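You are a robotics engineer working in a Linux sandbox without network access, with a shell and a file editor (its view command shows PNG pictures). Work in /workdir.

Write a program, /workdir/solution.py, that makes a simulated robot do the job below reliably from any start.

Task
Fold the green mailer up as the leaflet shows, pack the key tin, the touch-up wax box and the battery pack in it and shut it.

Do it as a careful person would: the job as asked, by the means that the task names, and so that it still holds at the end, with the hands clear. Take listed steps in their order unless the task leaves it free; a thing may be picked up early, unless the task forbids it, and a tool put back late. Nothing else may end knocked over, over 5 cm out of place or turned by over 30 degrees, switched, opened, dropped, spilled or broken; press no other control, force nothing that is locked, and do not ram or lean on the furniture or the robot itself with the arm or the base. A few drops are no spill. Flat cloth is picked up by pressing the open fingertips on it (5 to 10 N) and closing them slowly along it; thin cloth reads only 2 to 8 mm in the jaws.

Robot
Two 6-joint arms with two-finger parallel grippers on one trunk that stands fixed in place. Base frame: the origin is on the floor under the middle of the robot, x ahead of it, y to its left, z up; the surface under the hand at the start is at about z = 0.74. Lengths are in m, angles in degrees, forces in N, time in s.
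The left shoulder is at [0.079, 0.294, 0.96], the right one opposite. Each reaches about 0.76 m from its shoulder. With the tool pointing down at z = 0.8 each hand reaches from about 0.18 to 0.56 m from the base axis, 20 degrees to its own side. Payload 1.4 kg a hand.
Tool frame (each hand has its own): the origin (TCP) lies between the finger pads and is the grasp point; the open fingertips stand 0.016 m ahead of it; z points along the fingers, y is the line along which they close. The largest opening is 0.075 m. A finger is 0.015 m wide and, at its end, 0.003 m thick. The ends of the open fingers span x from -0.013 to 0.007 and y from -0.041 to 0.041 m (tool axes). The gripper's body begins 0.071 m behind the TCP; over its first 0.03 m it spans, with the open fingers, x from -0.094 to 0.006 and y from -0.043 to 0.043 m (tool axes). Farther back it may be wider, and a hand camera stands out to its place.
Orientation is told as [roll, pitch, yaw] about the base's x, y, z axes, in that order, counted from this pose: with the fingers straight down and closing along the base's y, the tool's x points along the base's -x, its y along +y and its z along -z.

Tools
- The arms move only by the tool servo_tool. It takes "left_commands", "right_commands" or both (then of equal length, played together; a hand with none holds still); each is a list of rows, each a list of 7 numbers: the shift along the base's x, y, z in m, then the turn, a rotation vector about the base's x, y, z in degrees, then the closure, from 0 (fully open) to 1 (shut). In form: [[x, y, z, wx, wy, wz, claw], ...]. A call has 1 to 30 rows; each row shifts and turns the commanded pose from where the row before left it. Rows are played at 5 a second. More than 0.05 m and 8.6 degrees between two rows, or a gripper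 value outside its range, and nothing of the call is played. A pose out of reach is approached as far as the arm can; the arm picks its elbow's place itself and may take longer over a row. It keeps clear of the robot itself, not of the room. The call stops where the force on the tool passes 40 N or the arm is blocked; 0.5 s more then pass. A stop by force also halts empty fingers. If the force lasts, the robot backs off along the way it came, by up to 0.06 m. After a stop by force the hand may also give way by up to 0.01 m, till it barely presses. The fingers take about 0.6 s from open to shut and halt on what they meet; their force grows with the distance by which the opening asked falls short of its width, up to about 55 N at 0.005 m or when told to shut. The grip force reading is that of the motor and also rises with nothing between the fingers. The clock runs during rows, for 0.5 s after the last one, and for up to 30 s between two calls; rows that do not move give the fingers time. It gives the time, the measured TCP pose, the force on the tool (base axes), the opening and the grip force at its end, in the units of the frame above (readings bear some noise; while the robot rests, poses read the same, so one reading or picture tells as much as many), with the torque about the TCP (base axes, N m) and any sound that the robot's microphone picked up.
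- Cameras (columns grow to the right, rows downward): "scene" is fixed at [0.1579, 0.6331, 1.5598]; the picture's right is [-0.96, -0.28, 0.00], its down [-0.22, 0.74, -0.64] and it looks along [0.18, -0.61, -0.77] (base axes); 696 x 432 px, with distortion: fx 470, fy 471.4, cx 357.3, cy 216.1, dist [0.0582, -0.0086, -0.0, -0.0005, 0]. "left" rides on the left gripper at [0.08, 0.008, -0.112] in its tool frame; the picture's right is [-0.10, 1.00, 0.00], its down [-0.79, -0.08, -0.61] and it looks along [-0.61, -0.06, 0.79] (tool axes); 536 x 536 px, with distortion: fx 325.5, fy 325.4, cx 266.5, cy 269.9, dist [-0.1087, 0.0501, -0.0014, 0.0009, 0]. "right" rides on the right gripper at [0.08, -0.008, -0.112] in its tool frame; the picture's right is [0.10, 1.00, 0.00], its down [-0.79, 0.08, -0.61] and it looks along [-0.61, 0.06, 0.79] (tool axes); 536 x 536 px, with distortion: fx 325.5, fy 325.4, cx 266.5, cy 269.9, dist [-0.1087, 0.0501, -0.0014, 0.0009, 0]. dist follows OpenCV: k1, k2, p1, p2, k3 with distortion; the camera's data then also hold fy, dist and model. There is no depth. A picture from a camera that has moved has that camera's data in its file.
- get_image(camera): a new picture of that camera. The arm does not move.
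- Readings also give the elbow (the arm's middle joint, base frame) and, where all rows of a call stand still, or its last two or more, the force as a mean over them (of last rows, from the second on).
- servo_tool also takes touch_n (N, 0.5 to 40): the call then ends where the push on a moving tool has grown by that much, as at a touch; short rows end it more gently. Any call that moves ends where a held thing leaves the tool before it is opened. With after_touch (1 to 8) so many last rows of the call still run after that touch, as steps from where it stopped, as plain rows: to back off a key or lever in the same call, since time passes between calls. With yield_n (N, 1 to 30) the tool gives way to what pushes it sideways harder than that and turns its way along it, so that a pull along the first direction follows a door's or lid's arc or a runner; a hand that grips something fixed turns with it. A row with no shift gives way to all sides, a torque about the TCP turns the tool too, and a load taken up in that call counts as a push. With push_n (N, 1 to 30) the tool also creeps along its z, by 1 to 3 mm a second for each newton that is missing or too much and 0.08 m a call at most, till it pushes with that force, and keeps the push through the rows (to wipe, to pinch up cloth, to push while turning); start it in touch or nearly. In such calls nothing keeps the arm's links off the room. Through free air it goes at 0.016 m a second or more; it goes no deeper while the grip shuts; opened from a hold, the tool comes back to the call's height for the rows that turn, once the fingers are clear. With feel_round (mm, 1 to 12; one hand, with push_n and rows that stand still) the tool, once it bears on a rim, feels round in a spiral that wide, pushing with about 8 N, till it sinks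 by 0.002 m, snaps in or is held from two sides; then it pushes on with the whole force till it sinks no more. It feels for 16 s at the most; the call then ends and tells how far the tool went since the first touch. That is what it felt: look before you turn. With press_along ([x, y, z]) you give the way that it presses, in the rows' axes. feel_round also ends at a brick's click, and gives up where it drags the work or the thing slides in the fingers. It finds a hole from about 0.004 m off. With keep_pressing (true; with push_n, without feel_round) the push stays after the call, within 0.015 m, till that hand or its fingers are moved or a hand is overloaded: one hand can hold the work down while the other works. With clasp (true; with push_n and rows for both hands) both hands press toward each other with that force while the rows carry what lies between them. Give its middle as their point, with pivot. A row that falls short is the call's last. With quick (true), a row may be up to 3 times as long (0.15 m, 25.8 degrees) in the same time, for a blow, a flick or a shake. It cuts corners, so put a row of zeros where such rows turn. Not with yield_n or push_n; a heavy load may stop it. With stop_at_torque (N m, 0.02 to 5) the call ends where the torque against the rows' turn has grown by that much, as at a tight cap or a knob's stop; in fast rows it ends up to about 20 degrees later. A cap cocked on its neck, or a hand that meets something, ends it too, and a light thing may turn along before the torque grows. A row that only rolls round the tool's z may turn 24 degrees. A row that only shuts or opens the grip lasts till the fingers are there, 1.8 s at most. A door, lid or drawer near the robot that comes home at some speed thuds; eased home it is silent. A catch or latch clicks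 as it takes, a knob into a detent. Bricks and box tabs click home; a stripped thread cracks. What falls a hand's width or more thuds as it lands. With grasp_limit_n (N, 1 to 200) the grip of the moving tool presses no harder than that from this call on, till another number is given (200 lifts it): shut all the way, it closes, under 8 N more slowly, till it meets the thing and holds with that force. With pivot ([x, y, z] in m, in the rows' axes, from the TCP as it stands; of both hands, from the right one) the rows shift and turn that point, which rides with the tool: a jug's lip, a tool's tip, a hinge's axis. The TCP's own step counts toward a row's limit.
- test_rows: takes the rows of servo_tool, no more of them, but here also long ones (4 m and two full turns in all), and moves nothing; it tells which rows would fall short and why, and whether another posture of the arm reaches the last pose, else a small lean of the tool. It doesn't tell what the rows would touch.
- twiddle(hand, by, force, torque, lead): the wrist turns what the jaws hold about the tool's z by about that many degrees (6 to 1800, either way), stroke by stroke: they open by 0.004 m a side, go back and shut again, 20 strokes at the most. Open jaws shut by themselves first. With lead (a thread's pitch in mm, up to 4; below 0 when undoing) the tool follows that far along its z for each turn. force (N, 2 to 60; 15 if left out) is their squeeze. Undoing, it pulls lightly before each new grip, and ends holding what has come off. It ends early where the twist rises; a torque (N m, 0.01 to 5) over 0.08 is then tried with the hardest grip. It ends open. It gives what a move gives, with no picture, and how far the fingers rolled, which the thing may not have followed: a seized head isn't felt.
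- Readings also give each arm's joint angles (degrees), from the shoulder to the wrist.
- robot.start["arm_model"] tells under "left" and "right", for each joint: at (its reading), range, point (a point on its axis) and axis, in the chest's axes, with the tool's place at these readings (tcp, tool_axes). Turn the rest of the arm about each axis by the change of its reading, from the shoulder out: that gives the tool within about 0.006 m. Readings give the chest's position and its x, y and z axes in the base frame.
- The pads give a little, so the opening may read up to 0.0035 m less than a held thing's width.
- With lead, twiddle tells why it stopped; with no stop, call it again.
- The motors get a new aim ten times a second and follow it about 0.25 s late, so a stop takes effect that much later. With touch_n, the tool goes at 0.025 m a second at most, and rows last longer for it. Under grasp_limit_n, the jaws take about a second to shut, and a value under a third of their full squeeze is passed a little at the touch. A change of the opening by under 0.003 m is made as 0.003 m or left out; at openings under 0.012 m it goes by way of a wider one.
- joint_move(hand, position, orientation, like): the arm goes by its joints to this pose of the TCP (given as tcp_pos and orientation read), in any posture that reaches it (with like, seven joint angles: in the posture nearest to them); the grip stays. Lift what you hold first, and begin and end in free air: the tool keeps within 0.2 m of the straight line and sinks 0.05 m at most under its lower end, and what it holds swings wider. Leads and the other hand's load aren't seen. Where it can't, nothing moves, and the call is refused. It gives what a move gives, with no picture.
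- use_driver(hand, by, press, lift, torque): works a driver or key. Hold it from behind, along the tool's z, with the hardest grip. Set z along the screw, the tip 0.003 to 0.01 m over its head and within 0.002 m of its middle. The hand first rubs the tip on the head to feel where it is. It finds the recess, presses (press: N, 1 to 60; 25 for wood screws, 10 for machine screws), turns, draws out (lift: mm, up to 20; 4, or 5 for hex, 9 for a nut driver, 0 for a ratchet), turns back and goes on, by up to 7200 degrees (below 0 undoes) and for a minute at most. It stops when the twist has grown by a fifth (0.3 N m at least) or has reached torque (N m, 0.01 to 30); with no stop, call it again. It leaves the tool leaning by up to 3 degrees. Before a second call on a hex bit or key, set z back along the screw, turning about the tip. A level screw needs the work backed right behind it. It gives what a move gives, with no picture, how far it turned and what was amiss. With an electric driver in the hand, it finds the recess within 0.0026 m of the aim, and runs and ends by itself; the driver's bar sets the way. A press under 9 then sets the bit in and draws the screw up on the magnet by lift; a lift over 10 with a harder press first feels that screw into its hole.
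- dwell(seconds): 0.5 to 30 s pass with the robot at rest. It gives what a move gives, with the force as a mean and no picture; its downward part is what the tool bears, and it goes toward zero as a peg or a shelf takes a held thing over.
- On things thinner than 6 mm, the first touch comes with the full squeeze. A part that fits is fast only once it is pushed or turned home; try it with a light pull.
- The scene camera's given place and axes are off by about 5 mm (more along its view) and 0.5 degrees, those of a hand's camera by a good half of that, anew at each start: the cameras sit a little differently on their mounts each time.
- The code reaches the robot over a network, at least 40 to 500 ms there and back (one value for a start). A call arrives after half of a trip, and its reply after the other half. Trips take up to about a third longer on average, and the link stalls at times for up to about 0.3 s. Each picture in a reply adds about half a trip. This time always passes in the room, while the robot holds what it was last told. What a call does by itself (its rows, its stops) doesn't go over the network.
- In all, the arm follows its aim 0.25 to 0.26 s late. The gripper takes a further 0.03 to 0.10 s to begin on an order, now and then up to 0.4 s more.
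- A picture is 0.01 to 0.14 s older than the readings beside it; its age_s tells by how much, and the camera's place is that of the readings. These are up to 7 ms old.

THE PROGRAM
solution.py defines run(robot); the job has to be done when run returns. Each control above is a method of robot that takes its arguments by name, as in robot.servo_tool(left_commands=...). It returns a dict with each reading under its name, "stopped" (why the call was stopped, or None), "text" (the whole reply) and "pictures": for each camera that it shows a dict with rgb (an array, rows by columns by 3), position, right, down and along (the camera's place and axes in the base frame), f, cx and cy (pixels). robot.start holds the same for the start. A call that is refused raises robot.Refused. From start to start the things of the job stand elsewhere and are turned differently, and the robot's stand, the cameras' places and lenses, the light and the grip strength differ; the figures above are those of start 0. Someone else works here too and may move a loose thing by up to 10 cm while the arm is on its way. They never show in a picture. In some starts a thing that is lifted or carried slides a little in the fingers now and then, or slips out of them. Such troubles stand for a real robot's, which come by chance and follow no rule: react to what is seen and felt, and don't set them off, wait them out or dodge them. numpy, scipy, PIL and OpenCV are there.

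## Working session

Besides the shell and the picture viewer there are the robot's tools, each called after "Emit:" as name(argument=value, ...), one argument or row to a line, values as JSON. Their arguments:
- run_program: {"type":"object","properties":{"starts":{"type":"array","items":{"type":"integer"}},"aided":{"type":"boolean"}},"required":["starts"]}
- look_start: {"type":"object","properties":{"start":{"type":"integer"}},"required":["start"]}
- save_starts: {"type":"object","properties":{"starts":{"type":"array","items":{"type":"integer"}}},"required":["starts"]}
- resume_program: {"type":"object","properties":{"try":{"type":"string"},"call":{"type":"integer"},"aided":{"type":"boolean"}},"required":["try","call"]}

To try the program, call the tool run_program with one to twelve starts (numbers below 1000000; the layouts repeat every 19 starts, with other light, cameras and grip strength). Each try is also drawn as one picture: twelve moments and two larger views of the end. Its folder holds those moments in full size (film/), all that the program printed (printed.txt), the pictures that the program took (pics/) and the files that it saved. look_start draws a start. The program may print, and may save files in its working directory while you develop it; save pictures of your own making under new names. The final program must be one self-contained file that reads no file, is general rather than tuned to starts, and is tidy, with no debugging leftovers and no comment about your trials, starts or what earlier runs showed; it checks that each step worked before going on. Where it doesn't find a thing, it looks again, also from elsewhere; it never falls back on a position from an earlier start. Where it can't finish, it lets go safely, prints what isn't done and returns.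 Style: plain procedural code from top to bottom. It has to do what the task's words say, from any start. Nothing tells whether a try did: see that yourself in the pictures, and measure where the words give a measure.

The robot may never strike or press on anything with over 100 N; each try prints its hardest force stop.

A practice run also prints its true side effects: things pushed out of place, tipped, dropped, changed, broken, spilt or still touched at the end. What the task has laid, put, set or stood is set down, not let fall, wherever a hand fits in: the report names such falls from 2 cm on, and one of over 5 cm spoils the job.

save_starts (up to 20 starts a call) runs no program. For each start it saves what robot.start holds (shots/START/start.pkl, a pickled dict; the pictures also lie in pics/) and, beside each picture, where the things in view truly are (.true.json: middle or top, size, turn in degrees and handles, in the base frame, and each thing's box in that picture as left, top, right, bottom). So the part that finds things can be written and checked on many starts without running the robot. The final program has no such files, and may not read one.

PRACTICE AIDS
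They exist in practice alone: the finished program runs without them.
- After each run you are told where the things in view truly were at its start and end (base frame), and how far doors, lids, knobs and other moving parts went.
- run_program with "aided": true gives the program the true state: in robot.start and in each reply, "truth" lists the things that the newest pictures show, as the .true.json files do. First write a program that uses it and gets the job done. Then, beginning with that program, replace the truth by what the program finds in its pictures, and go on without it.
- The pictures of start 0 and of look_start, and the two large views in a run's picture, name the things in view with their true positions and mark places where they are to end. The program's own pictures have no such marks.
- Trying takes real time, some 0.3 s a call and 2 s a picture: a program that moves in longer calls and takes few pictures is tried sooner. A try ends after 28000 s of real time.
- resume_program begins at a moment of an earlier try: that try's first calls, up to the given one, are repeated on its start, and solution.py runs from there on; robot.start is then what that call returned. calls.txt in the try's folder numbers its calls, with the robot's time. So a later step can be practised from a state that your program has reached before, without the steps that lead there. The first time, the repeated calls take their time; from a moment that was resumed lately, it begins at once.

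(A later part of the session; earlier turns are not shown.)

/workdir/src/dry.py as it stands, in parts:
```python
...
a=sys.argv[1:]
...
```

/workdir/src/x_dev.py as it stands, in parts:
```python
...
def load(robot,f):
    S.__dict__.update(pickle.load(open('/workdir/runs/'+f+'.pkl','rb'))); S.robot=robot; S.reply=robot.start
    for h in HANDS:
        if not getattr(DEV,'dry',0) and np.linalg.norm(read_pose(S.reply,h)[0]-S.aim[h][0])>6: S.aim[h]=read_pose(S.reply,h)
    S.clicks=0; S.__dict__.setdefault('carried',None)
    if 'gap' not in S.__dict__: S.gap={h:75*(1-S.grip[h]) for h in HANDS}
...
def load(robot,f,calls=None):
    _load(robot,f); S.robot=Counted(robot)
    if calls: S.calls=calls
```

```bash
cd /workdir/src; cat f_fold.py g_pack.py h_close.py e9.py
```

```text
# ---------------------------------------------------------------- folding

PALM = vec(6, 0, -71)


def spot(h, x, y, z):
    """A point for the left hand, as it is for the left hand or mirrored for the right one."""
    return vec(x, y * SIDE[h], z)


def slide(h, points, R, tip=TIP, step=30.0, **options):
    return glide(h, [at(point, R, tip) for point in points], step, **options)


def hold(h, point, R, force=22.0):
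    """Presses the mailer onto the table with the shut fingers."""
    R = mailer_frame()[1].T @ leaned(h, at(point, R))[1]
    swing(h, at(point + vec(-30, 0, 95), R), 0)
    glide(h, [at(point + vec(-14, 0, 40), R)])
    press(h, point, R, force)


def press(h, point, R, force):
    point = vec(*point[:2], CARD + 3)
    glide(h, [at(point + 9 * UP, R)] + [pushing(h, point, R, -UP * force * k) for k in (0, 0.15, 0.4, 0.7, 1)], 14)
    say(h)
    if S.reply[h + "_contact_force"][2] < 8:
        raise Trouble("the %s hand found nothing to press on" % h)
    may_have_moved(3, 1)


def ease_off(h, *shifts):
    """Takes the push off the tool and moves it on by these shifts in the mailer's frame."""
    p, R = true_pose(h)
    glide(h, [(p, R)] + [(p + mailer_frame()[1] @ shift, R) for shift in shifts], 20)


def back_out(h, distance=90.0):
    p, R = true_pose(h)
    glide(h, [(p + 2 * UP, R), (p + 10 * UP - distance * R[:, 2], R)], 25)


def pry(h, edge, out, length, R, finger, top, preload=25.0, gap=46.0):
    """Presses one pad against the edge of a flat panel and carries the edge up by friction, which leaves the
    panel standing open a little."""
    tip = pad(finger, gap)
    swing(h, at(edge + 8 * out + 60 * UP, R, tip), gap)
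    slide(h, [edge + 8 * out + 14 * UP], R, tip)
    may_have_moved(1.5, 0.5)
    look(h)
    slide(h, [edge + 5 * out + 5 * UP, edge + 5 * out - 4 * UP], R, tip, 5)
    say(h, tip)
    slide(h, [edge + out * (5 - (preload + 5) * k / 6) + UP * (k / 2 - 4) for k in range(1, 7)], R, tip)
    say(h, tip)
    path = [edge - out * preload + UP * z for z in np.arange(-0.3, 3.5, 0.7)]
    path += [edge + out * (length * (np.cos(a * RAD) - 1) - preload) + UP * length * np.sin(a * RAD)
             for a in np.linspace(6, top, 13)]
    slide(h, path, R, tip)
    say(h, tip); peek(h)
    ease_off(h, 0.6 * length * out - 0.1 * length * UP, 0.6 * length * out + 30 * UP)
    may_have_moved(5, 2)


def side_poses(h):
    """Tool axes for the hand that pries the side wall on its side, and for the other hand, which holds the blank."""
    return sided(h, rx(-16) @ DOWN), sided(h, ry(-10) @ rx(40) @ DOWN)


def raise_handle(h):
    """Bends up the inner wall of one side."""
    R, holding = side_poses(h)
    hold(OTHER[h], spot(h, 0, 118, 0), holding, 15)
    pry(h, spot(h, 0, 229.6, 0), spot(h, 0, 1, 0), 65, R, SIDE[h], 65)
    expect(h + " inner", 0, 4)
    look(h, {h + " top": (-3, 50)})
    if angle(h + " top") + angle(h + " inner") < 15:
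        raise Trouble("no handle")


def take_handle(h):
    """Stands the inner wall upright between the jaws and grips it."""
    R, outer = sided(h, rx(-25) @ DOWN), pad(SIDE[h], OPENING)
    end = on_panel(h + " inner", spot(h, 0, 229.6, 0))
    start = spot(h, 22, abs(end[1]) + 12, 0)
    swing(h, at(start + 80 * UP, R, outer), OPENING)
    slide(h, [start + 8 * UP], R, outer)
    glide(h, [(*at(spot(h, 22, y, z), R, pad(SIDE[h], gap)), gap) for y, z, gap in ((202, 9, 50), (178, 15, 10))], 8)
    set_gap(h, 0, grasp_limit_n=200)
    expect(h + " top", 20, 12)
    expect(h + " inner", 45, 12)


def tilted(point, tilt, pivot=-122.0):
    """A point of the blank, when the blank is tilted up about a line across it."""
    return vec(pivot, 0, 0) + ry(-tilt) @ (point - vec(pivot, 0, 0))


def handle_pose(h, tilt, slope=65):
    """The hand's pose on the handle, for a tilt of the blank and a slope of the handle."""
    R = sided(h, rx(slope - 90) @ DOWN)
    return at(tilted(spot(h, 22, 166.5, 3) - 16 * R[:, 2], tilt), ry(-tilt) @ R)


def move_by_handle(h, goal, tilt):
    """Slides the mailer to the goal by the gripped wall and tilts its far end up on the way."""
    start, poses = S.x[PLACE].copy(), []
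    for k in np.linspace(0.1, 1, 10):
        S.x[PLACE] = start + (goal - start) * k
        poses.append(handle_pose(h, tilt * k))
    glide(h, poses, 12)


def drop_handle(h, tilt):
    p, R = handle_pose(h, tilt, 45)
    glide(h, [(p, R), (p, R, 20), (p - 15 * R[:, 2], R, 40), (p - 80 * R[:, 2], R)], 12)
    expect(h + " top", 2, 2)
    expect(h + " inner", 33, 5)


def lid_axes(h, point, slope):
    """Tool axes with which the flat side of the shut fingers lies under the lid."""
    spin = max(min(slope - 90, 0), -np.interp(point[2], (55, 115), (5, 65)))
    return sided(h, rz(5) @ rx(-np.interp(slope, (90, 122, 145), (75, 58, 34))) @ DOWN @ rz(spin))


def lid_pose(h, point, slope):
    return at(point, lid_axes(h, point, slope))


def polar(h, hinge, slope, radius, y):
    """A point at this slope and distance from a hinge across the blank."""
    return spot(h, hinge + radius * np.cos(slope * RAD), y, HALF_CARD + radius * np.sin(slope * RAD))


def across(h, back, aside):
    """Tool axes with the jaws closing along the mailer's x, leaning toward the robot and to the hand's side."""
    return sided(h, ry(-back) @ rx(-aside) @ rz(-90) @ DOWN)


def prop_lid(h, goal):
    """Brings the blank to the goal and leaves it tilted, with its lid on the other hand's fingers."""
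    o = OTHER[h]
    take_handle(h)
    move_by_handle(h, goal, 32)
    say(h); peek(h)
    swing(o, lid_pose(o, spot(o, 150, 190, 100), 90), 0)
    glide(o, [lid_pose(o, spot(o, x, y, z), 28) for x, y, z in ((150, 175, 55), (150, 68, 55), (135, 68, 115), (128, 68, 140))], 15)
    say(o); peek('scene')
    drop_handle(h, 32)
    peek('scene')


def crease_front(h):
    """Holds the front wall down while the other hand lifts all the rest."""
    o = OTHER[h]
    hold(h, spot(h, -92, 30, 0), across(h, 14, 12))
    peek(h, 'scene')
    glide(o, [lid_pose(o, polar(o, -59, a, 235, 68), a + 10) for a in range(36, 85, 6)], 15)
    say(o); peek('scene')
    glide(o, [lid_pose(o, polar(o, -59, a, 235, 68), a + 10) for a in range(78, 29, -6)], 20)
    back_out(h, 80)
    peek('scene')


def crease_moment(angle, rest=0.0):
    """What the crease of the front or back wall takes to be bent to an angle from where it rests, in N mm.
    Far over, the ears bear on the side walls and add to it."""
    return 10.5 * np.clip(angle - rest, 0, 20 + 0.38 * (angle - 20)) + np.interp(angle, (138, 150), (0, 250))


def press_base(h):
    """Presses the tilted base flat, which bends the back wall up over the other hand's fingers."""
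    hold(h, spot(h, -16, 45, 0), across(h, 24, 20))
    may_have_moved(10, 3)
    expect("back", 52, 6)
    expect("front", 36, 4)
    expect("lid", 6, 4)
    expect(OTHER[h] + " wing", 10, 6)


def slope_of(h, hinge, tip=TIP):
    x, _, z = tip_place(h, tip)
    return np.arctan2(z - 7, x - hinge) / RAD


def sweep_lid(h, first, most, last):
    """Pushes the lid over the base from behind, and lets it come back."""
    def pose(a, moment):
        radius = np.interp(a, (60, 105, 122, 138), (135, 120, 90, 54))
        point = polar(h, 59, a + np.interp(a, (118, 138), (3, -6)), radius, 60)
        way = ry(-a) @ vec(-np.interp(a, (110, 140), (0, 0.3)), 0, 1)
        return pushing(h, point, lid_axes(h, point, a), way * moment / radius)

    glide(h, [pose(a, crease_moment(a, first - 10)) for a in np.arange(most, first, -4)[::-1]], 14)
    say(h, tag=f'{slope_of(h, 59):.0f}'); peek('scene')
    for more in (250, 500):
        if most > 140 and slope_of(h, 59) < most - 2:
            glide(h, [pose(most, crease_moment(most) + more)], 4)
            say(h, tag=f'{slope_of(h, 59):.0f}'); peek('scene')
    glide(h, [pose(a, 0.6 * crease_moment(a, 0.62 * (most - 20))) for a in np.arange(last, most, 7)[::-1]], 20)


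def press_handle(h):
    R = sided(h, rx(-25) @ DOWN)
    glide(h, [pushing(h, spot(h, 22, 166.5, 3) - 16 * R[:, 2], R, -UP * force) for force in (0, 8, 16, 24)], 12)


def fold_back(h, most):
    """Sweeps the lid far over the base with the other hand, so that the back wall springs back to upright."""
    o = OTHER[h]
    sweep_lid(o, angle("back"), 102, 42)
    expect("back", 51, 6)
    expect("lid", 2, 3)
    back_out(h, 80)
    may_have_moved(3, 1)
    look(h)
    take_handle(h)
    press_handle(h)
    say(h); peek(h)
    sweep_lid(o, 51, most, 66)
    may_have_moved(3, 1)
    expect("lid", 4, 6)
    expect(o + " wing", 3, 4)
    look(h, {"back": (60, 110)})
    glide(o, [at(polar(o, 59, 62, 135, 200), lid_axes(o, 110 * UP, 90))], 18)
    drop_handle(h, 0)
    rest(*HANDS)
    may_have_moved(4, 2)
    look("scene")


def fold_front(h, most):
    """Sweeps the front wall far over the base, so that it springs back to upright."""
    o, start, R, tip = OTHER[h], angle("front"), across(h, 20, 33), pad(-SIDE[h], 30)

    def pose(a, moment, away=0.0):
        radius = np.interp(a, (70, 160), (53, 47))
        point = polar(h, -59, 180 - a, radius, 45) if a > 70 else polar(h, -59, 180 - a, 63, 48) + 10 * R[:, 2]
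        normal = vec(np.sin(a * RAD), 0, np.cos(a * RAD))
        return pushing(h, point - normal * HALF_CARD - vec(away, 0, 0), R, normal * moment / radius, tip)

    hold(o, spot(o, 25, 55, 0), across(o, 16, 30), 25)
    p, axes = pose(start, 0, 14)
    swing(h, (p + 60 * UP, axes), 30)
    look(h)
    glide(h, [pose(start, 0, 14)] + [pose(a, crease_moment(a, start)) for a in np.linspace(start, most, 21)], 12)
    expect("front", 85, 5)
    say(h, tip, f'{180 - slope_of(h, -59, tip):.0f}'); peek(h)
    p, axes = pose(72, 0, 6)
    glide(h, [pose(a, 0.6 * crease_moment(a, 90)) for a in np.linspace(most - 10, 80, 8)] + [(p, axes), (p + 60 * UP, axes)], 14)
    may_have_moved(6, 2)
    look(h, {"front": (40, 110)})
    back_out(o)


def upright(h, back=25.0, aside=0.0):
    """Tool axes with the jaws closing along the mailer's y, leaning away from the lid and to the hand's side."""
    return sided(h, rx(-aside) @ ry(-back) @ DOWN)


def fold_ears(h, most=142.0):
    """Sweeps the two ears of one side far in, so that they spring back to about square. The finger's height
    keeps the wall short of upright meanwhile, or the ear would dig into the card below it."""
    for wall, s, back, aside in (("front", -1, 10, 36), ("back", 1, 20, 51)):
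        ear = "%s %s ear" % (h, wall)

        def pose(e, force, slope, radius=45.0, away=0.0):
            angles = {ear: e, wall: slope}
            point, behind = (on_panel(ear, spot(h, s * 89, 95.1 + radius, -d - away), angles) for d in (7, 8))
            R = across(h, back, np.interp(e, (60, 115), (aside, 33)))
            return pushing(h, point, R, (point - behind) * force)

        start, slope = min(angle(ear), 0), angle(wall)
        p, axes = pose(start, 0, slope, 75, 19 + 7 * s)
        swing(h, (p + 50 * UP, axes), 0)
        glide(h, [(p, axes), pose(start, 0, slope, 46, 18 + 5 * s)], 14)
        glide(h, [pose(e, np.interp(e - start, (0, 25), (0, 4)), np.interp(e, (20, 80), (87, 80)))
                  for e in np.linspace(start, most, 15)], 12)
        say(h); peek(h)
        expect(ear, 75, 8)
        p, axes = pose(62, 0, 84, 44, 6)
        glide(h, [pose(e, np.interp(e, (80, most), (0, 3)), 86) for e in np.linspace(most - 12, 72, 6)]
              + [(p, axes), (p + spot(h, -15, 20, 70), axes)], 14)
        may_have_moved(3, 1)
        peek(h)
        look(h, {ear: (45, 105)})


def press_ear(h, wall):
    """Grips an ear and presses it down, which stands its wall upright."""
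    s, ear = 1 if wall == "back" else -1, "%s %s ear" % (h, wall)

    def pose(slope, force, e=86, back=0.0):
        R, angles = upright(h, 29 + s * (slope - 70) / 2, 4), {wall: slope, ear: e}
        return pushing(h, on_panel(ear, spot(h, s * 88, 139, 0), angles) - back * R[:, 2], R, -UP * force)

    start = angle(wall)
    glide(h, [(*pose(start, 0, 78, 55), 36), pose(start, 0, 78, 25), pose(start, 0, 80)], 20)
    set_gap(h, 0, grasp_limit_n=30)
    glide(h, [pose(a, force) for a, force in zip(np.linspace(start, 92, 5), (0, 3, 6, 9, 11))], 8)
    say(h); peek(h)


def let_go(h, gap=36.0, distance=50.0):
    p, R = true_pose(h)
    glide(h, [(p, R), (p, R, gap), (p, R), (p + distance * UP, R)], 25)


def roll_pose(h, y, z, roll, gap, inward=0.0, up=0.0):
    R = upright(h, np.interp(y, (100, 180), (42, 24)), roll)
    return (*pushing(h, spot(h, 24, y, z), R, spot(h, 0, -inward, up), pad(-SIDE[h], gap)), gap)


def raise_side(h):
    """Raises a side wall from under its outer crease and turns its inner half loosely over the ears."""
    glide(h, [roll_pose(h, *row) for row in (
        (170, 30, 45, 0, 1, 1), (157, 51, 42, 0, 1, 1), (143, 67, 40, 20, 1, 1),
        (112, 86, 40, 60), (85, 98, 40, 75), (61, 99, 39, 75), (55, 84, 31, 62), (53, 66, 16, 54), (53, 58, 8, 50))], 8)


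def reach_under(h, y):
    swing(h, roll_pose(h, 245, 70, 45, 0)[:2], 0)
    glide(h, [roll_pose(h, 243, 12, 45, 0), roll_pose(h, 190, 9, 45, 0), roll_pose(h, y, 11, 45, 0)], 14)


def lock_side(h):
    """Pinches the two halves of a side wall together and presses their ridge down with the gripper's palm,
    till the tabs click into their slots."""
    S.clicks = 0
    glide(h, [roll_pose(h, *row) for row in ((55, 48, 0, 46), (62, 38, 0, 39), (74, 31, 0, 28), (82, 28, 0, 22))], 5)
    say(h); peek(h)
    set_gap(h, 0, grasp_limit_n=200)
    say(h); peek(h)
    if S.clicks < 2:
        set_gap(h, 0, grasp_limit_n=7)
    for force in (0, 14, 24, 31, 37, 43, 49):
        if S.clicks > 1 or not glide(h, [pushing(h, spot(h, -39, 95.5, 66), upright(h, 46), -UP * force, PALM)], 6):
            break
        say(h, PALM); peek(h)
    for name in ("outer", "top", "inner", "front ear", "back ear"):
        expect(h + " " + name, 90, 0.5)
    for wall in ("front", "back"):
        expect(wall, 87.5, 1)
    may_have_moved(4, 2)


def side_grip(h, tilt=0.0, force=0.0, above=0.0):
    """The hand's pose on a locked side wall, when the box is tilted about that wall's foot."""
    R, foot = upright(h, 28), spot(h, 0, 99.7, 0)
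    lean = sided(h, rx(-tilt))
    return pushing(h, foot + lean @ (spot(h, 5, 95, 26 + above) - foot), lean @ R, -UP * force)


def take_side(h):
    glide(h, [(*side_grip(h, above=55), 40), side_grip(h)], 20)
    set_gap(h, 0, grasp_limit_n=40)


# ---------------------------------------------------------------- packing

GRIP_HEIGHT = 6.5


def grip_pose(thing, h, above=0.0, lean=25.0):
    """The hand's pose on a thing, with the jaws across it, turned the way that is easier for the arm."""
    poses = []
    for yaw in (thing.yaw, thing.yaw + 180):
        R = rz(yaw) @ ry(-lean) @ DOWN
        poses.append((vec(*thing.place, TABLE + GRIP_HEIGHT) - R @ TIP, R))
    p, R = max(poses, key=lambda pose: ease(h, pose))
    return p + above * UP, R


def pick(h, thing):
    swing(h, grip_pose(thing, h, 110), OPENING)
    glide(h, [(*grip_pose(thing, h, 30), min(thing.size[1] + 30, OPENING)), grip_pose(thing, h)], 15)
    set_gap(h, 0, grasp_limit_n=25)
    say(h)
    S.carried = thing
    return glide(h, [grip_pose(thing, h, 110)], 20)


def put_in(h, thing):
    y, roll = thing.slot
    R = rx(roll) @ ry(-25) @ DOWN
    point = vec(3, y, CARD + GRIP_HEIGHT + thing.size[1] / 2 * abs(np.sin(roll * RAD)))
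    swing(h, at(spot(h, -25, 215, 110), R))
    slide(h, [vec(-20, y, 100)], R)
    look(h)
    slide(h, [point + vec(-8, 0, 62), point + 12 * UP], R, step=20)
    slide(h, [point - 2 * UP], R, step=5)
    say(h)
    S.carried = None
    p, R = S.aim[h]
    set_gap(h, thing.size[1] + 8)
    R = rx(roll) @ ry(-25) @ DOWN
    slide(h, [point + 25 * UP, vec(-20, y * 0.8, 95), spot(h, -25, 200, 115)], R, step=25)


def carry_box(h, goal):
    """Slides the box to the goal by the gripped side wall."""
    start, poses = S.x[PLACE].copy(), []
    for k in np.linspace(0, 1, 6):
        S.x[PLACE] = start + (goal - start) * k
        poses.append(side_grip(h))
    glide(h, poses, 12)
    may_have_moved(3, 2)


# ---------------------------------------------------------------- shutting

def sideways(h, away=0.0):
    """Tool axes for the jaws to go round the standing lid from the side. Farther off, the tool turns a little
    to spare the wrist."""
    return sided(h, rz(2 + away / 9)) @ across(h, 0, 65 - away / 12)


def lid_grip(h, away=0.0):
    return at(on_panel("lid", spot(h, 176, 68, 0)) - away * sideways(h)[:, 2], sideways(h, away))


def hold_lid(h):
    """Pinches the lid across the flat wing."""
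    swing(h, lid_grip(h, 100), 40)
    look(h)
    glide(h, [lid_grip(h, 85), lid_grip(h)], 20)
    set_gap(h, 0, grasp_limit_n=200)
    say(h); peek(h)


def release_lid(h, gap):
    p, R = true_pose(h)
    glide(h, [(p, R), (p, R, gap), (p - 70 * R[:, 2], R)], 20)


def wrap(h, panel, hinge, out, length, reach, before_pinch=None):
    """Pushes a wing or the flap forward round its crease with one finger, till it lies between the jaws with
    the lid, and pinches the two flat together, so that it springs back to about square."""
    R, tip = sideways(h), lambda gap: pad(-SIDE[h], gap)

    def pose(a, gap, radius=reach, away=0.0, share=1.0):
        angles = {panel: a}
        point, behind = (on_panel(panel, hinge + radius * out - d * UP, angles)
                         for d in (away + 2 + 3 * np.cos(a * RAD / 2) ** 2, 99))
        return (*pushing(h, point, R, unit(point - behind) * share * crease_moment(a) * length / 190 / radius, tip(gap)), gap)

    p, axes, _ = pose(0, 58, reach, 19, 0)
    swing(h, (p - 70 * axes[:, 2], mailer_frame()[1] @ sideways(h, 110)), 58)
    look(h)
    glide(h, [pose(0, 58, reach, 19, 0)], 20)
    glide(h, [pose(a, 58) for a in range(0, 91, 9)], 12)
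    say(h, tip(58)); peek(h)
    glide(h, [pose(a, reach * np.sin(a * RAD) + 8) for a in range(99, 136, 9)], 12)
    say(h, tip(46)); peek(h)
    if before_pinch:
        before_pinch()
    glide(h, [(*at(on_panel("lid", hinge - 0.72 * reach * out + (gap / 2 - 6) * UP), R), gap) for gap in (38, 30, 22, 14)], 12)
    set_gap(h, 0, grasp_limit_n=200)
    say(h); peek(h)
    expect(panel, 95, 6)


def unwrap(h, way):
    """Opens the jaws round the lid and a folded panel, which springs back, and draws the hand off."""
    p, R = true_pose(h)
    forward = mailer_frame()[1] @ vec(-1, 0, 0)
    glide(h, [(p, R)] + [(p + forward * (gap / 2 - 6), R, gap) for gap in (14, 34, 54, 72)]
          + [(p + 30 * forward + mailer_frame()[1] @ way, R)], 20)


def fold_flap(h):
    o = OTHER[h]
    hold_lid(o)
    wrap(h, "flap", spot(h, 236.3, 20, 0), vec(1, 0, 0), 165, 42, lambda: release_lid(o, 12))
    unwrap(h, spot(h, 0, 50, 60))


def fold_wing(h):
    wrap(h, h + " wing", spot(h, 166, 87.2, 0), spot(h, 0, 1, 0), 105, 36)


def lid_push(h, slope, force):
    """The hand's pose with its shut fingers on the back of the lid."""
    angles = {"lid": slope}
    point, behind = (on_panel("lid", spot(h, 210, 18, -d - np.interp(slope, (0, 25), (12, 5))), angles) for d in (0, 1))
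    return pushing(h, point, across(h, np.interp(slope, (0, 50), (0, 10)), 42), unit(point - behind) * force)


def flap_push(h, slope, flap, force):
    """The hand's pose with its shut fingers on the face of the flap."""
    angles = {"lid": slope, "flap": flap}
    point, behind = (on_panel("flap", spot(h, 262, 22, -d), angles) for d in (5, 6))
    return pushing(h, point, across(h, 28, 45), unit(point - behind) * force)


def shut_lid(h):
    """Lowers the lid with one hand. The other first backs the box, then pushes the flap in behind the front wall."""
    o = OTHER[h]
    R = across(o, 28, 45)

    def lower(*slopes):
        glide(h, [lid_push(h, a, crease_moment(a) / 88) for a in slopes], 12)
        say(h); peek(h, o)

    swing(o, at(spot(o, -90, 70, 100), R), 0)
    look(o)
    glide(o, [at(spot(o, -78, 22, 45), R), pushing(o, spot(o, -64, 22, 42), R, vec(2, 0, 0))], 15)
    p, axes = lid_push(h, -6, 0)
    swing(h, (p - 70 * axes[:, 2], axes), 0)
    look(h)
    glide(h, [(p, axes)], 20)
    lower(*range(0, 49, 6))
    glide(o, [at(spot(o, x, 22, z), R) for x, z in ((-85, 50), (-90, 100))]
          + [flap_push(o, 48, flap, force) for flap, force in ((75, 0), (92, 0), (98, 2), (102, 4))], 12)
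    say(o); peek(h, o)
    for slopes in ((52, 56, 60), (63, 66, 69)):
        play({h: line(h, [lid_push(h, a, 7) for a in slopes]), o: line(o, [flap_push(o, a, 102, 4) for a in slopes])})
        say(h); say(o); peek(h, o)
    ease_off(o, vec(-15, 0, 3), spot(o, -45, 60, 50))
    lower(73, 77, 81, 86, 90)
    for force in (12, 20):
        glide(h, [lid_push(h, 91, force)], 5)
        say(h); peek(h, o)
    ease_off(h, 10 * UP, 70 * UP)
    peek(h, o)
def things_from_truth():
    T=getattr(DEV,'T',None) or pickle.load(open('/workdir/runs/052_start3/o001.pkl','rb'))[-1]
    out=[]
    for n,slot in (('key tin',(48,8)),('touch-up wax box',(-52,-8)),('battery pack',(-4,0))):
        t=T[n]; out.append(SimpleNamespace(name=n,place=np.array(t['centre'][:2])*1000+[0,-7],yaw=t['yaw'],size=np.array(t['size'])*1000,slot=slot))
    return out
def run(robot):
    load(robot,'052_start3/s4',244); DEV.cheat=True; DEV.quiet=True
    S.x[:3]=394,18,7
    swing('right',side_grip('right',above=90),40); look('right'); take_side('right'); carry_box('right',vec(372,-8,0)); let_go('right',36,70); look('right'); rest('right')
    for t in things_from_truth():
        h='left' if t.place[1]>S.x[1] else 'right'
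        pick(h,t); put_in(h,t); rest(h)
    save('p')
    fold_flap('left'); peek('scene',tag='set'); save('f')
    if angle('flap')<80: return
    hold_lid('right'); fold_wing('left'); save('w1')
    release_lid('right',40)
    fold_wing('right')
    for h in HANDS: unwrap(h,spot(h,0,110,20))
    rest(*HANDS); peek('scene','left','right',tag='set'); save('w2')
    shut_lid('left'); S.robot.dwell(seconds=10); peek('left','right'); rest(*HANDS); save('z')
```

```bash
cd /workdir/src; cat x_dev.py dry.py dry_hooks.py mk.sh; cat ../dev/thing_test.py; cat ../dev/ov.py
```

```text
# ---------------------------------------------------------------- development only
import pickle, os
np.set_printoptions(precision=2,suppress=True,linewidth=190)
TN={'front wall':'front','back wall':'back','lid':'lid','tuck flap':'flap'}
for a in HANDS:
    for k,v in {'front ear':'front ear','back ear':'back ear','outer wall':'outer','wall top':'top','inner wall':'inner','lid wing':'wing'}.items(): TN[a+' '+k]=a+' '+v
def short(n): return n if ' ' not in n else n[0].upper()+''.join(w[0] for w in n.split()[1:]) if 'ear' in n else n[0].upper()+n.split()[1][:3]
def overlay(shot,scale=1):
    im=(255*(np.clip(shot.rgb,0,255)/255)**.75*(.6+.4*shot.clear[...,None])).astype(np.uint8)
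    im=cv2.resize(im,None,fx=scale,fy=scale)
    px,ac,pan,J=visible_edges(shot,S.x,np.ones(len(NAMES),bool))
    if len(px):
        ok=edge_profile(shot,px,ac,1)[0].max(1)>.45
        for p,o in zip(px,ok): cv2.circle(im,tuple(np.rint((p+.5)*scale-.5).astype(int)),1,(255,255,0) if o else (255,0,0),-1)
    return im if shot.name=='scene' else im[::-1,::-1][int(100*scale):]
def save(n): pickle.dump({k:v for k,v in S.__dict__.items() if k not in('robot',)},open(n+'.pkl','wb'))
def load(robot,f):
    S.__dict__.update(pickle.load(open('/workdir/runs/'+f+'.pkl','rb'))); S.robot=robot; S.reply=robot.start
    for h in HANDS:
        if not getattr(DEV,'dry',0) and np.linalg.norm(read_pose(S.reply,h)[0]-S.aim[h][0])>6: S.aim[h]=read_pose(S.reply,h)
    S.clicks=0; S.__dict__.setdefault('carried',None)
    if 'gap' not in S.__dict__: S.gap={h:75*(1-S.grip[h]) for h in HANDS}
DEV=SimpleNamespace(log=[],n=0,truth={},quiet=False,pics=True,cheat=False,last={})
_make,_track,_play=make_shot,track,play
def make_shot(reply,name):
    DEV.truth={t['name']:t for t in reply.get('truth',[])}; DEV.reply=reply
    return _make(reply,name)
def track(shot,unsure=None):
    x0=S.x.copy(); c0=S.cov.copy(); h=shot.name
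    tip=lambda: tip_place(h) if h in HANDS else S.x[:3].copy()
    a=tip(); f,s=_track(shot,unsure); DEV.n+=1
    T={TN[n[13:]]:t['now'] for n,t in DEV.truth.items() if n[13:] in TN and 'now' in t}; m=DEV.truth.get('green mailer')
    txt=' '.join(f"{short(n)}={angle(n):.0f}"+(f"/{T[n]:.0f}" if n in T and abs(T[n]-angle(n))>1.5 else '') for n in NAMES[1:] if n in T and (abs(T[n]-x0[ANGLE[n]])>2.5 or abs(angle(n)-x0[ANGLE[n]])>2.5 or n in(unsure or{})) or n not in T and n in (unsure or {}))
    if not DEV.quiet: print(f" #{DEV.n} {h[0]} t{S.reply['time']:.0f} {sum(f.values()):.0f}/{sum(s.values()):.0f} d{np.round(tip()-a,1)} box{np.round(S.x[:3],0)}"+(f" T[{m['centre'][0]*1000:.0f} {m['centre'][1]*1000:.0f} {m['yaw']+90:.0f}]"+(f" tilt{m['tilt']}" if m['tilt'] else '') if m else ''),txt)
    if DEV.cheat:
        for n,v in T.items(): expect(n,v,1.5)
    if DEV.pics:
        cv2.imwrite(f'o{DEV.n:03d}.jpg',overlay(shot)[...,::-1])
        pickle.dump((x0,c0,dict(S.seen_at),{k:v for k,v in S.reply.items() if k!='pictures'},shot.lens,h,unsure,DEV.truth),open(f'o{DEV.n:03d}.pkl','wb'))
    return f,s
def play(paths,**o):
    ok=_play(paths,**o); r=S.reply
    if ok and DEV.pics: DEV.log.append((dict(S.aim),{k:v for k,v in r.items() if k not in('pictures','truth','text')})); pickle.dump(DEV.log,open('log.pkl','wb'))
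    extra={k:v for k,v in r.items() if k not in S.robot.start and k not in('truth',) and 'allow a turn' not in k and 'mean force' not in k and 'so far' not in k and 'stopped in' not in k}
    if not ok or extra: print(' !!',r['time'],str(r['stopped'])[:70],str(extra)[:160])
    return ok
def say(h,tip=TIP,tag=''):
    p,R=S.aim[h]; q=arm_angles(h,p,R)[0]; p,R=arm_pose(h,q+joint_error(h,q)); o,A=mailer_frame()
    print(f"  {tag} {h[0]} t{S.reply['time']:.0f} aim{np.round(A.T@(p+R@tip-o),1)} at{np.round(tip_place(h,tip),1)} F{np.round(A.T@S.reply[h+'_contact_force'],0)} gap{S.reply[h+'_finger_gap']*1000:.1f}")
def peek(*cams,tag=''):
    T={}
    for c in cams: T.update({t['name']:t for t in S.robot.get_image(camera=c).get('truth',[])})
    m=T.get('green mailer',{})
    if DEV.cheat and tag=='set':
        for n,t in T.items():
            if n[13:] in TN and 'now' in t: expect(TN[n[13:]],t['now'],1.5)
    now={short(TN[n[13:]]):t['now'] for n,t in sorted(T.items()) if n[13:] in TN and 'now' in t}
    if m: now.update(x=m['centre'][0]*1000,y=m['centre'][1]*1000,yaw=m['yaw']+90,tilt=m['tilt'])
    new={k:v for k,v in now.items() if abs(v-DEV.last.get(k,0))>1.5}; DEV.last.update(new)
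    print('  TRUE',tag,' '.join(f"{k}={v:.0f}" for k,v in new.items()))
_save=save
def save(n): _save(n); print('SAVED',n,S.calls)
class Counted:
    def __init__(s,r): s.r=r; s.start=r.start; s.Refused=r.Refused
    def __getattr__(s,k):
        def f(**a): S.calls+=1; return getattr(s.r,k)(**a)
        return f
_begin,_load=begin,load
def begin(robot): _begin(robot); S.robot=Counted(robot); S.calls=0
def load(robot,f,calls=None):
    _load(robot,f); S.robot=Counted(robot)
    if calls: S.calls=calls
"""kinematic dry run of solution.py with clearance log.  dry.py START [-c] [-v]"""
import sys,pickle,json,os,runpy,io,contextlib,traceback,numpy as np
from scipy.spatial import cKDTree,ConvexHull
from scipy.spatial.transform import Rotation
def main(n,coll,verbose):
    os.makedirs('/tmp/dry',exist_ok=True); os.chdir('/tmp/dry')
    g=runpy.run_path('/workdir/solution.py')['run'].__globals__; S=g['S']; H=g['HANDS']; g['DEV'].pics=False; g['DEV'].dry=True
    st=pickle.load(open(f'/workdir/shots/{n}/start.pkl','rb')); T={}
    for c in ['scene','left','right']:
        for t in json.load(open(f'/workdir/shots/{n}/pics/000_{c}.true.json'))['things']: T[t['name']]=t
    g['DEV'].T=T; m=T['green mailer']; log={}; snaps={}
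    def bx(x,y,z,d=9):
        G=np.stack(np.meshgrid(*[np.linspace(a,b,max(2,int(abs(b-a)/d)+1)) for a,b in (x,y,z)],indexing='ij'),-1)
        k=np.ones(G.shape[:3],bool); k[1:-1,1:-1,1:-1]=False; return G[k]
    def local(h,gap):
        out={}
        for s,nm in((1,'f+'),(-1,'f-')):
            P=[]
            for z in np.r_[np.arange(16,-20,-3.),np.arange(-20,-72,-5.)]:
                x0=np.interp(-z,[-16,40,66],[-6,-50,-94]); t=np.interp(-z,[-16,0,45,66],[2.5,6,22,22])
                for x in np.linspace(x0,6,max(3,int((6-x0)/7))): P+=[(x,s*gap/2,z),(x,s*(gap/2+t*np.interp(x,[-94,-20],[.5,1])),z)]
            out[nm]=np.array(P)
        a=np.radians(np.arange(0,360,20)); s=g['SIDE'][h]
        out['body']=np.vstack([bx((-94,6),(-45,45),(-101,-71))]+[np.c_[-44+31*np.cos(a),31*np.sin(a),a*0+z] for z in range(-105,-200,-12)])
        out['cam']=np.vstack([bx((76,102),(-13+8*s,13+8*s),(-134,-108)),bx((-14,80),(-6,6),(-130,-118))])
        return out
    cache={}
    def cloud(h,p,R,gap):
        k=(h,round(gap/2)); cache.setdefault(k,None)
        if cache[k] is None: cache[k]=local(h,2*k[1])
        C={a:b@R.T+p for a,b in cache[k].items()}; q=g['arm_angles'](h,p,R)[0]; _,_,P,ax=g['arm_chain'](h,q); w=p-R@[44,0,166.3]; tb=g['tube']
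        C['wrist']=np.vstack([tb(w-30*g['SIDE'][h]*ax[4],w+90*g['SIDE'][h]*ax[4],30),tb(w,P[3],34)]); C['fore']=np.vstack([tb(P[3],(P[2]+P[3])/2,38),tb(P[2],(P[2]+P[3])/2,40)]); return C
    def pd(P,V):
        E=np.roll(V,-1,0)-V; d=P[:,None,:2]-V
        t=np.clip((d*E).sum(-1)/(E*E).sum(-1),0,1); e=np.linalg.norm(d-t[...,None]*E,axis=-1).min(1)
        z=np.abs(P[:,2])-1.4
        return np.where(g['inside'](P[:,:2],V),z,np.hypot(e,np.maximum(z,0)))
    def where():
        fs=[f for f in traceback.extract_stack() if f.filename.endswith('solution.py') and f.name not in('f','play','_play','glide','swing','set_gap','run','<dictcomp>','slide','hop','press','hold')] or [f for f in traceback.extract_stack() if f.name=='run']
        return '>'.join(f.name for f in fs[:-1][-1:])+'>'+fs[-1].name+'['+fs[-1].line[:34]+']'
    class F:
        start=dict(st,truth=list(T.values())); t=0; calls=0; Refused=KeyboardInterrupt
        pose={h:g['read_pose'](st,h) for h in H}; gap={h:75. for h in H}
        def rep(s):
            r={k:v for k,v in st.items() if k!='pictures'}; r['time']=round(s.t,1); s.calls+=1; r['stopped']=None
            for h in H:
                p,R=s.pose[h]; low=min((p+R@[x,y*s.gap[h]/2,16])[2] for x in(-6,6) for y in(-1,1))
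                r[h+'_tcp_pos']=list((p+[0,0,max(0,741.5-low)])/1000); r[h+'_orientation']=list(Rotation.from_matrix(R@g['DOWN']).as_euler('xyz',degrees=True)); r[h+'_finger_gap']=s.gap[h]/1000; r[h+'_contact_force']=[0,0,20*(low<747.5)]
            return r
        def servo_tool(s,**k):
            rows={h:np.array(k[h+'_commands']) for h in H if h+'_commands' in k}; tag=where(); L=log.setdefault(tag,{})
            for i in range(len(next(iter(rows.values())))):
                s.t+=.2
                for h,a in rows.items():
                    assert len(a)<=30 and np.linalg.norm(a[i,:3])<.05 and np.linalg.norm(a[i,3:6])<8.6
                    p,R=s.pose[h]; s.pose[h]=p+a[i,:3]*1000,g['turn'](a[i,3:6])@R; s.gap[h]=75*(1-a[i,6])
                    sp=g['arm_angles'](h,*s.pose[h])[1]
                    if sp<4: L[h[0]+' range']=min(L.get(h[0]+' range',99),sp)
                if not coll: continue
                C={h:cloud(h,*s.pose[h],s.gap[h]) for h in H}; x=S.x.copy()
                for h in H:
                    near=[(np.linalg.norm(p-s.pose[h][0]),k) for k,(hh,p,a) in enumerate(g['DEV'].marks) if hh==h]
                    if near and min(near)[0]<10:
                        for nm,v in g['DEV'].marks[min(near)[1]][2].items(): x[g['ANGLE'][nm]]=v
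                Fr=g['panel_frames'](x)
                def put(k,d,lim):
                    if d<lim:
                        if d<L.get(k,99)-.5: snaps[tag+' '+k]=(C,Fr)
                        L[k]=min(L.get(k,99),d)
                d,j=cKDTree(np.vstack(list(C['left'].values()))).query(np.vstack(list(C['right'].values())),distance_upper_bound=40); i2=d.argmin()
                if d[i2]<32:
                    nm=lambda h,i:np.repeat(list(C[h]),[len(v) for v in C[h].values()])[i]
                    put(f"l.{nm('left',j[i2])}~r.{nm('right',i2)}",d[i2],32)
                for h in rows:
                    for k2,P in C[h].items():
                        put(f'{h[0]}.{k2}/plate',np.hypot(np.maximum(P[:,0]-165,0),np.maximum(np.maximum(P[:,2]-845,800-P[:,2]),0)).min(),16)
                        if k2[0]!='f' or k2=='fore': put(f'{h[0]}.{k2}/table',P[:,2].min()-740,22)
                        if coll>1 or k2 not in('f+','f-'):
                            for nm,V in zip(g['NAMES'],g['OUTLINES']):
                                t,R=Fr[nm]; Q=(P-t)@R; Q=Q[np.abs(Q[:,2])<12]
                                if len(Q): put(f'{h[0]}.{k2}/{g["short"](nm)}',pd(Q,V).min(),8 if k2 not in('f+','f-') else 3)
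            s.t+=.7; return s.rep()
        def dwell(s,seconds): s.t+=seconds; return s.rep()
        def get_image(s,camera): return {'pictures':{camera:st['pictures'][camera]},'time':s.t}
    g['DEV'].quiet=True
    def track(shot,unsure=None):
        for k,(a,b) in (unsure or {}).items(): S.x[g['ANGLE'][k]]=(a+b)/2
        return {k:50 for k in g['NAMES']},{k:55 for k in g['NAMES']}
    g['track']=track; g['match_blank']=lambda s:(np.array([m['centre'][0]*1000,m['centre'][1]*1000,m['yaw']+90]),1); g['find_fingertips']=lambda s:True; g['peek']=lambda *a,**k:None
    ld=g['load']
    def load(robot,f,*a):
        ld(robot,f,*a); F.pose=dict(S.aim); F.gap=dict(S.gap); S.x[19:]=0; S.reply=robot.rep()
    g['load']=load
    if os.path.exists('/workdir/src/dry_hooks.py'): exec(open('/workdir/src/dry_hooks.py').read(),g)
    f=F(); buf=io.StringIO()
    try:
        with contextlib.redirect_stdout(buf): g['run'](f)
        print(n,'dry ok',round(f.t),f.calls)
    except Exception as e:
        tb=traceback.extract_tb(e.__traceback__); print(n,repr(e),[(x.name,x.lineno) for x in tb if x.filename.endswith('solution.py')],tb[-1].line[:100])
    if verbose: print(buf.getvalue())
    else: print(''.join(l+'\n' for l in buf.getvalue().splitlines() if 'ot done' in l),end='')
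    for tag,L in log.items():
        if L: print('  ',tag,' '.join(f'{k}:{v:.0f}' for k,v in L.items()))
    want=[x[2:] for x in sys.argv if x.startswith('-p')]
    if want:
        import cv2,re; rows=[]
        for w in want:
            k=[k for k in snaps if re.search(w,k)][0]; C,Fr=snaps[k]; o,A=g['mailer_frame'](); views=[]
            for ax,c in (((1,0),(0,-10)),((0,2),(-10,140)),((1,2),(0,140))):
                im=np.full((330,480,3),255,np.uint8); sg=-1 if ax[0]==1 else 1
                px=lambda P:np.rint(np.c_[240+sg*(((P-o)@A)[:,ax[0]]-c[0]),165-(((P-o)@A)[:,ax[1]]-c[1])]).astype(np.int32)
                for nm,V in zip(g['NAMES'],g['OUTLINES']): cv2.polylines(im,[px(Fr[nm][0]+V@Fr[nm][1][:,:2].T)],True,(0,150,0),1)
                for h in H:
                    for part,P in C[h].items():
                        for Q in ([P] if part not in('body','wrist') else [P[:-144],P[-144:]] if part=='body' else [P[:60],P[60:]]): cv2.polylines(im,[cv2.convexHull(px(Q))],True,(200,0,0) if h=='left' else (0,0,200),1)
                cv2.putText(im,k[-40:] if not views else 'XYZ'[ax[0]]+'XYZ'[ax[1]],(3,12),0,.45,(0,0,0)); views.append(im)
            rows.append(np.hstack(views))
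        cv2.imwrite('/workdir/v/a.png',np.vstack(rows))
a=sys.argv[1:]
for n in (range(19) if a[0]=='all' else map(int,a[0].split(','))): main(n,2 if '-f' in a else '-c' in a,'-v' in a)
import sys as _sys
DEV.marks=[]
def pushing(h,point,R,force,tip=TIP):
    p=at(point,R,tip); L=_sys._getframe(1).f_locals; L2=_sys._getframe(2).f_locals; fn=_sys._getframe(1).f_code.co_qualname.split('.')[0]
    ang={'sweep_lid':lambda:{'back':L['a']},'fold_front':lambda:{'front':L['a']},'fold_ears':lambda:{L2['ear']:L['e']}}.get(fn)
    if 'angles' in L and isinstance(L['angles'],dict): DEV.marks.append((h,p[0],dict(L['angles'])))
    elif ang and np.linalg.norm(force)>0: DEV.marks.append((h,p[0],ang()))
    return p
#!/bin/bash
# mk.sh experiment.py : development build;  mk.sh : final build
cd /workdir/src
if [ -n "$1" ]; then cat [a-w]_*.py x_dev.py "$@" > /workdir/solution.py; else cat [a-w]_*.py z_run.py > /workdir/solution.py; fi
import sys,time; sys.path.insert(0,'/workdir/src')
from geo import *
import json,pickle
TH=[SimpleNamespace(name='key tin',size=(70,42,16),colour='red'),SimpleNamespace(name='touch-up wax box',size=(85,32,16),colour='red'),SimpleNamespace(name='battery pack',size=(52,30,18),colour='yellow')]
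for n in range(19):
    st=pickle.load(open(f'/workdir/shots/{n}/start.pkl','rb')); T={}
    for c in ['scene','left','right']:
        for t in json.load(open(f'/workdir/shots/{n}/pics/000_{c}.true.json'))['things']: T[t['name']]=t
    begin_estimate(); S.reply=st; shots=[g['_make'](st,c) for c in ('scene','left','right')]; t0=time.time()
    p,sc=match_mailer(shots,vec(370,0,0),vec(230,260,180)); m=T['green mailer']; s=f"{n:2d} {np.round(p-[m['centre'][0]*1000,m['centre'][1]*1000,m['yaw']+90])} {sc:.2f}"
    S.x[:3]=p; q=g['_track'](shots); s+=f" q{q:.2f} {time.time()-t0:.1f}s"
    for th in TH:
        f=match_thing(shots,th,vec(450,0),480); c=np.array(T[th.name]['centre'][:2])*1000
        ok=[(a,b) for a,b in f if np.linalg.norm(a[:2]-c)<25]; bad=[b for a,b in f if np.linalg.norm(a[:2]-c)>=25]
        s+=' | '+(f"{ok[0][1]:.2f} e{np.linalg.norm(ok[0][0][:2]-c):.0f},{(ok[0][0][2]-T[th.name]['yaw']+90)%180-90:.0f}" if ok else 'miss')+' x'+','.join(f'{b:.2f}' for b in bad[:2])
    print(s,f'{time.time()-t0:.1f}')
import sys,cv2,numpy as np,glob
run=glob.glob(f'/workdir/runs/{sys.argv[1]}*')[0]; ims=[]
H=int(sys.argv[3]) if len(sys.argv)>3 else 400
for k in sys.argv[2].split(','):
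    if k[0]=='p':
        f=sorted(glob.glob(f'{run}/pics/*{int(k[1:]):03d}_*.png'))[0]; im=cv2.imread(f); im=(255*(im/255)**.75).astype(np.uint8)
        if 'scene' not in f: im=im[::-1,::-1][100:].copy()
    elif k[0]=='f': im=cv2.imread(sorted(glob.glob(f'{run}/film/*'))[int(k[1:])])
    else: im=cv2.imread(f'{run}/o{int(k):03d}.jpg')
    im=cv2.resize(im,(int(im.shape[1]*H/im.shape[0]),H),interpolation=cv2.INTER_AREA); cv2.putText(im,k,(4,16),0,.55,(0,255,255),2); ims.append(im)
C=int(sys.argv[4]) if len(sys.argv)>4 else 3
rows=[np.hstack(ims[i:i+C]) for i in range(0,len(ims),C)]; W=max(r.shape[1] for r in rows)
cv2.imwrite('/workdir/v/a.png',np.vstack([np.pad(r,((0,0),(0,W-r.shape[1]),(0,0))) for r in rows]))
```

```bash
cd /workdir; cat old/e_find.py; ls shots shots/0 shots/0/*; cat old/e1.py | head -40
```

```text
# ---------------------------------------------------------------- finding the mailer and the hands

MAP_X, MAP_Y = np.arange(-100, 950, 4.0), np.arange(-650, 650, 4.0)


def table_map(shot, image, height=3.0):
    """A picture as seen from straight above, with the mask of what it covers."""
    camera = camera_of(shot, S.x)
    grid = np.stack([*np.meshgrid(MAP_X, MAP_Y, indexing="ij"), np.full((len(MAP_X), len(MAP_Y)), TABLE + height)], -1)
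    rays = grid - camera[0]
    pixels = project(shot, camera, grid)
    ahead = rays @ camera[1][:, 2] > 0.6 * np.linalg.norm(rays, axis=-1)
    return sample(image, pixels), sample(clear_view(shot), pixels) * ahead


def match_blank(shots):
    """The place of the flat blank that agrees best with the green in these pictures, and the share that agrees."""
    maps = [table_map(shot, shot.green) for shot in shots]
    cover = sum(seen for _, seen in maps)
    evidence = (sum((2 * green - 1) * seen for green, seen in maps) / np.maximum(cover, 1)).astype(np.float32)
    best = (-1, None)
    for yaw in np.arange(-180, 180, 3.0):
        shape = np.zeros((161, 161), np.uint8)
        for outline in OUTLINES:
            cv2.fillConvexPoly(shape, np.rint((outline @ rz(yaw)[:2, :2].T / 4 + 80)[:, ::-1]).astype(np.int32), 1)
        kernel = 1.5 * shape.astype(np.float32) - 0.5 * cv2.dilate(shape, np.ones((11, 11), np.uint8))
        score = cv2.filter2D(evidence, -1, kernel, borderType=cv2.BORDER_CONSTANT) / np.abs(kernel).sum()
        i, j = np.unravel_index(score.argmax(), score.shape)
        if score[i, j] > best[0]:
            best = score[i, j], vec(MAP_X[i], MAP_Y[j], yaw)
    return best[1], best[0]


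def side_view(h, x):
    return vec(x, 230 * SIDE[h], 930), sided(h, rz(-80) @ rx(0) @ DOWN)


def find_blank():
    rest(*HANDS)
    shots = [take("scene")]
    place, share = match_blank(shots)
    for h in HANDS:
        if share < 0.65:
            swing(h, side_view(h, 380))
            shots.append(take(h))
            rest(h)
            place, share = match_blank(shots)
    if share < 0.4:
        raise Trouble("the flat mailer was not found")
    S.x[PLACE] = place
    track(shots[0])


def find_fingertips(shot):
    """Corrects the camera's place on its mount from where the open fingertips show against the green card."""
    h = shot.name
    p, R = arm_pose(h, shot.q[h] + joint_error(h, shot.q[h]))
    camera, rows, misses = camera_of(shot, S.x), [], []
    for s in (1, -1):
        tip = p + R @ [6, s * (shot.gap[h] / 2 + 2), 16]
        pixel = project(shot, camera, tip)
        along = unit(pixel - project(shot, camera, tip - R @ [0, 5 * s * 0.3, 5]))
        a, b = np.meshgrid(np.arange(-26, 18, 0.25), np.arange(-22, 22, 0.25), indexing="ij")
        window = pixel + a[..., None] * along + b[..., None] * vec(along[1], -along[0])
        excess = sample(shot.excess, window)
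        card = np.median(excess[-20:])
        labels = ndimage.label(excess < (card + np.percentile(excess[:40], 10)) / 2)[0]
        finger = labels == np.argmax(np.bincount(labels[0], minlength=2)[1:]) + 1
        if np.median(sample(shot.green, window)[-20:]) < 0.8 or not finger.any() or a[finger].max() > 16:
            return False
        seen = window[finger & (a > a[finger].max() - 2)].mean(0)
        slopes = np.stack([project(shot, camera, tip + 0.1 * e) - pixel for e in np.eye(3)], -1) * 10
        J = np.zeros((2, len(S.x)))
        J[:, MOUNT[h]] = -np.hstack([slopes, np.cross(tip, slopes)]) @ camera[2][MOUNT[h]].T
        rows.append(J)
        misses.append(seen - pixel)
    correct(np.vstack(rows), np.concatenate(misses), 0.7)
    return True


def learn_arm(h):
    """Looks at the flat blank from several postures, which shows the errors of the arm's readings."""
    s = SIDE[h]
    middle = vec(np.clip(S.x[0], 300, 390), S.x[1], TABLE)
    for shift, R in (((20, 80, 170), rz(-30) @ ry(-5)), ((0, 80, 120), rz(-80) @ ry(-5)),
                     ((30, 60, 130), rz(-50) @ ry(5) @ rx(-20)), ((10, 60, 100), rz(-50) @ ry(-20) @ rx(15)),
                     ((40, 30, 100), rz(10))):
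        swing(h, leaned(h, (middle + vec(*shift) * [1, s, 1], sided(h, R @ DOWN))), OPENING)
        look(h)
    for x in (0, 15, 30):
        swing(h, leaned(h, (vec(np.clip(S.x[0], 285, 420) + x, S.x[1], TABLE + 60), sided(h, rz(-20) @ ry(-8) @ DOWN))))
        shot = take(h)
        found = find_fingertips(shot)
        track(shot)
        if found:
            break
    rest(h)
shots/0/start.pkl

shots:
0
1
10
11
12
13
14
15
16
17
18
2
3
4
5
6
7
8
9

shots/0:
pics
start.pkl

shots/0/pics:
000_left.json
000_left.png
000_left.true.json
000_right.json
000_right.png
000_right.true.json
000_scene.json
000_scene.png
000_scene.true.json
_corr=correct
def correct(J,miss,spread):
    print('TIPMISS',miss, 'mount',S.x[43:55]); _corr(J,miss,spread); print('after',miss-J@np.linalg.pinv(J,rcond=1e-2)@miss, S.x[43:55])
def run(robot):
    begin(robot); find_blank()
    for h in HANDS: learn_arm(h)
    look('scene'); save('cal')
```

```bash
cd /workdir; cat src/geo.py; python3 - <<'E'
import cv2,numpy as np
ims=[cv2.resize(cv2.imread(f'shots/{n}/pics/000_scene.png'),(522,324)) for n in (1,6,13,9,16,18)]
cv2.imwrite('v/a.png',np.vstack([np.hstack(ims[:3]),np.hstack(ims[3:])]))
E
python3 - <<'E'
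import json,numpy as np
for n in range(19):
    T={}
    for c in ['scene','left','right']:
        for t in json.load(open(f'/workdir/shots/{n}/pics/000_{c}.true.json'))['things']: T[t['name']]=t
    m=T['green mailer']
    s=f"{n:2d} m({m['centre'][0]*1000:.0f},{m['centre'][1]*1000:.0f},{m['yaw']+90:.0f})"
    for k in T:
        if not k.startswith('green mailer'):
            t=T[k]; c=t.get('centre') or t.get('top')
            s+=f" {k[:7]}({c[0]*1000:.0f},{c[1]*1000:.0f},{t.get('yaw',0):.0f})"
    print(s)
E
```

```text
import runpy,numpy as np,textwrap,re
from scipy.spatial import cKDTree
g=runpy.run_path('/workdir/solution.py')['run'].__globals__; globals().update({k:v for k,v in g.items() if not k.startswith('__')})
_s=open('/workdir/src/dry.py').read(); exec(textwrap.dedent(_s[_s.index('    def bx('):_s.index('    def where')]))
begin_estimate(); S.x[:3]=390,0,0
def setang(**k):
    for n,v in k.items(): S.x[ANGLE[n.replace('_',' ')]]=v
def clear(C,names,skip=()):
    Fr=panel_frames(S.x); P=np.vstack([v for k,v in C.items() if k not in skip]); best=99,None
    for nm in names:
        t,R=Fr[nm]; Q=(P-t)@R; Q=Q[np.abs(Q[:,2])<25]
        if len(Q): best=min(best,(pd(Q,OUTLINES[NAMES.index(nm)]).min(),nm))
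    return best
def plate(C):
    P=np.vstack(list(C.values())); return np.hypot(np.maximum(P[:,0]-165,0),np.maximum(np.maximum(P[:,2]-845,800-P[:,2]),0)).min()
def table(C): return min(v[:,2].min() for k,v in C.items() if k not in('f+','f-'))-740
 0 m(240,96,3) key tin(465,377,-8) touch-u(475,-162,-1) battery(265,-217,80)
 1 m(419,-79,13) key tin(563,252,-163) touch-u(633,-272,-86) battery(559,-300,115)
 2 m(290,26,2) key tin(283,321,159) touch-u(518,-183,160) battery(311,-276,158)
 3 m(325,-6,11) key tin(537,262,-125) touch-u(478,-200,99) battery(559,-153,-157)
 4 m(251,-54,14) key tin(389,256,-6) touch-u(561,-239,-22) battery(558,-108,126)
 5 m(338,-61,14) key tin(561,175,-81) touch-u(254,-253,150) battery(581,-269,-49)
 6 m(410,34,2) key tin(649,240,-57) touch-u(601,-185,-5) battery(487,-248,87)
 7 m(284,-75,6) key tin(444,263,-27) touch-u(458,-329,-148) battery(281,-386,176)
 8 m(350,72,11) key tin(437,300,98) touch-u(473,-161,15) battery(489,-242,154)
 9 m(359,-65,-21) key tin(607,198,-10) touch-u(598,-312,-135) battery(377,-333,-64)
10 m(248,-31,13) key tin(493,276,50) touch-u(393,-243,-107) battery(555,-208,45)
11 m(280,-23,23) key tin(530,272,130) touch-u(592,-139,19) battery(508,-135,75)
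12 m(429,-18,15) key tin(425,297,59) touch-u(636,-228,6) battery(340,-290,-138)
13 m(474,61,-35) key tin(701,202,-72) touch-u(633,-235,163) battery(516,-231,73)
14 m(418,91,4) key tin(619,364,-122) touch-u(583,-169,126) battery(332,-146,-42)
15 m(426,31,-8) key tin(575,237,2) touch-u(560,-241,52) battery(501,-328,19)
16 m(297,-61,-15) key tin(462,174,67) touch-u(586,-296,82) battery(458,-311,-120)
17 m(275,40,-26) key tin(507,244,173) touch-u(524,-217,-100) battery(334,-269,-168)
18 m(290,95,-5) key tin(507,317,-162) touch-u(470,-107,175) battery(427,-229,-115)
```

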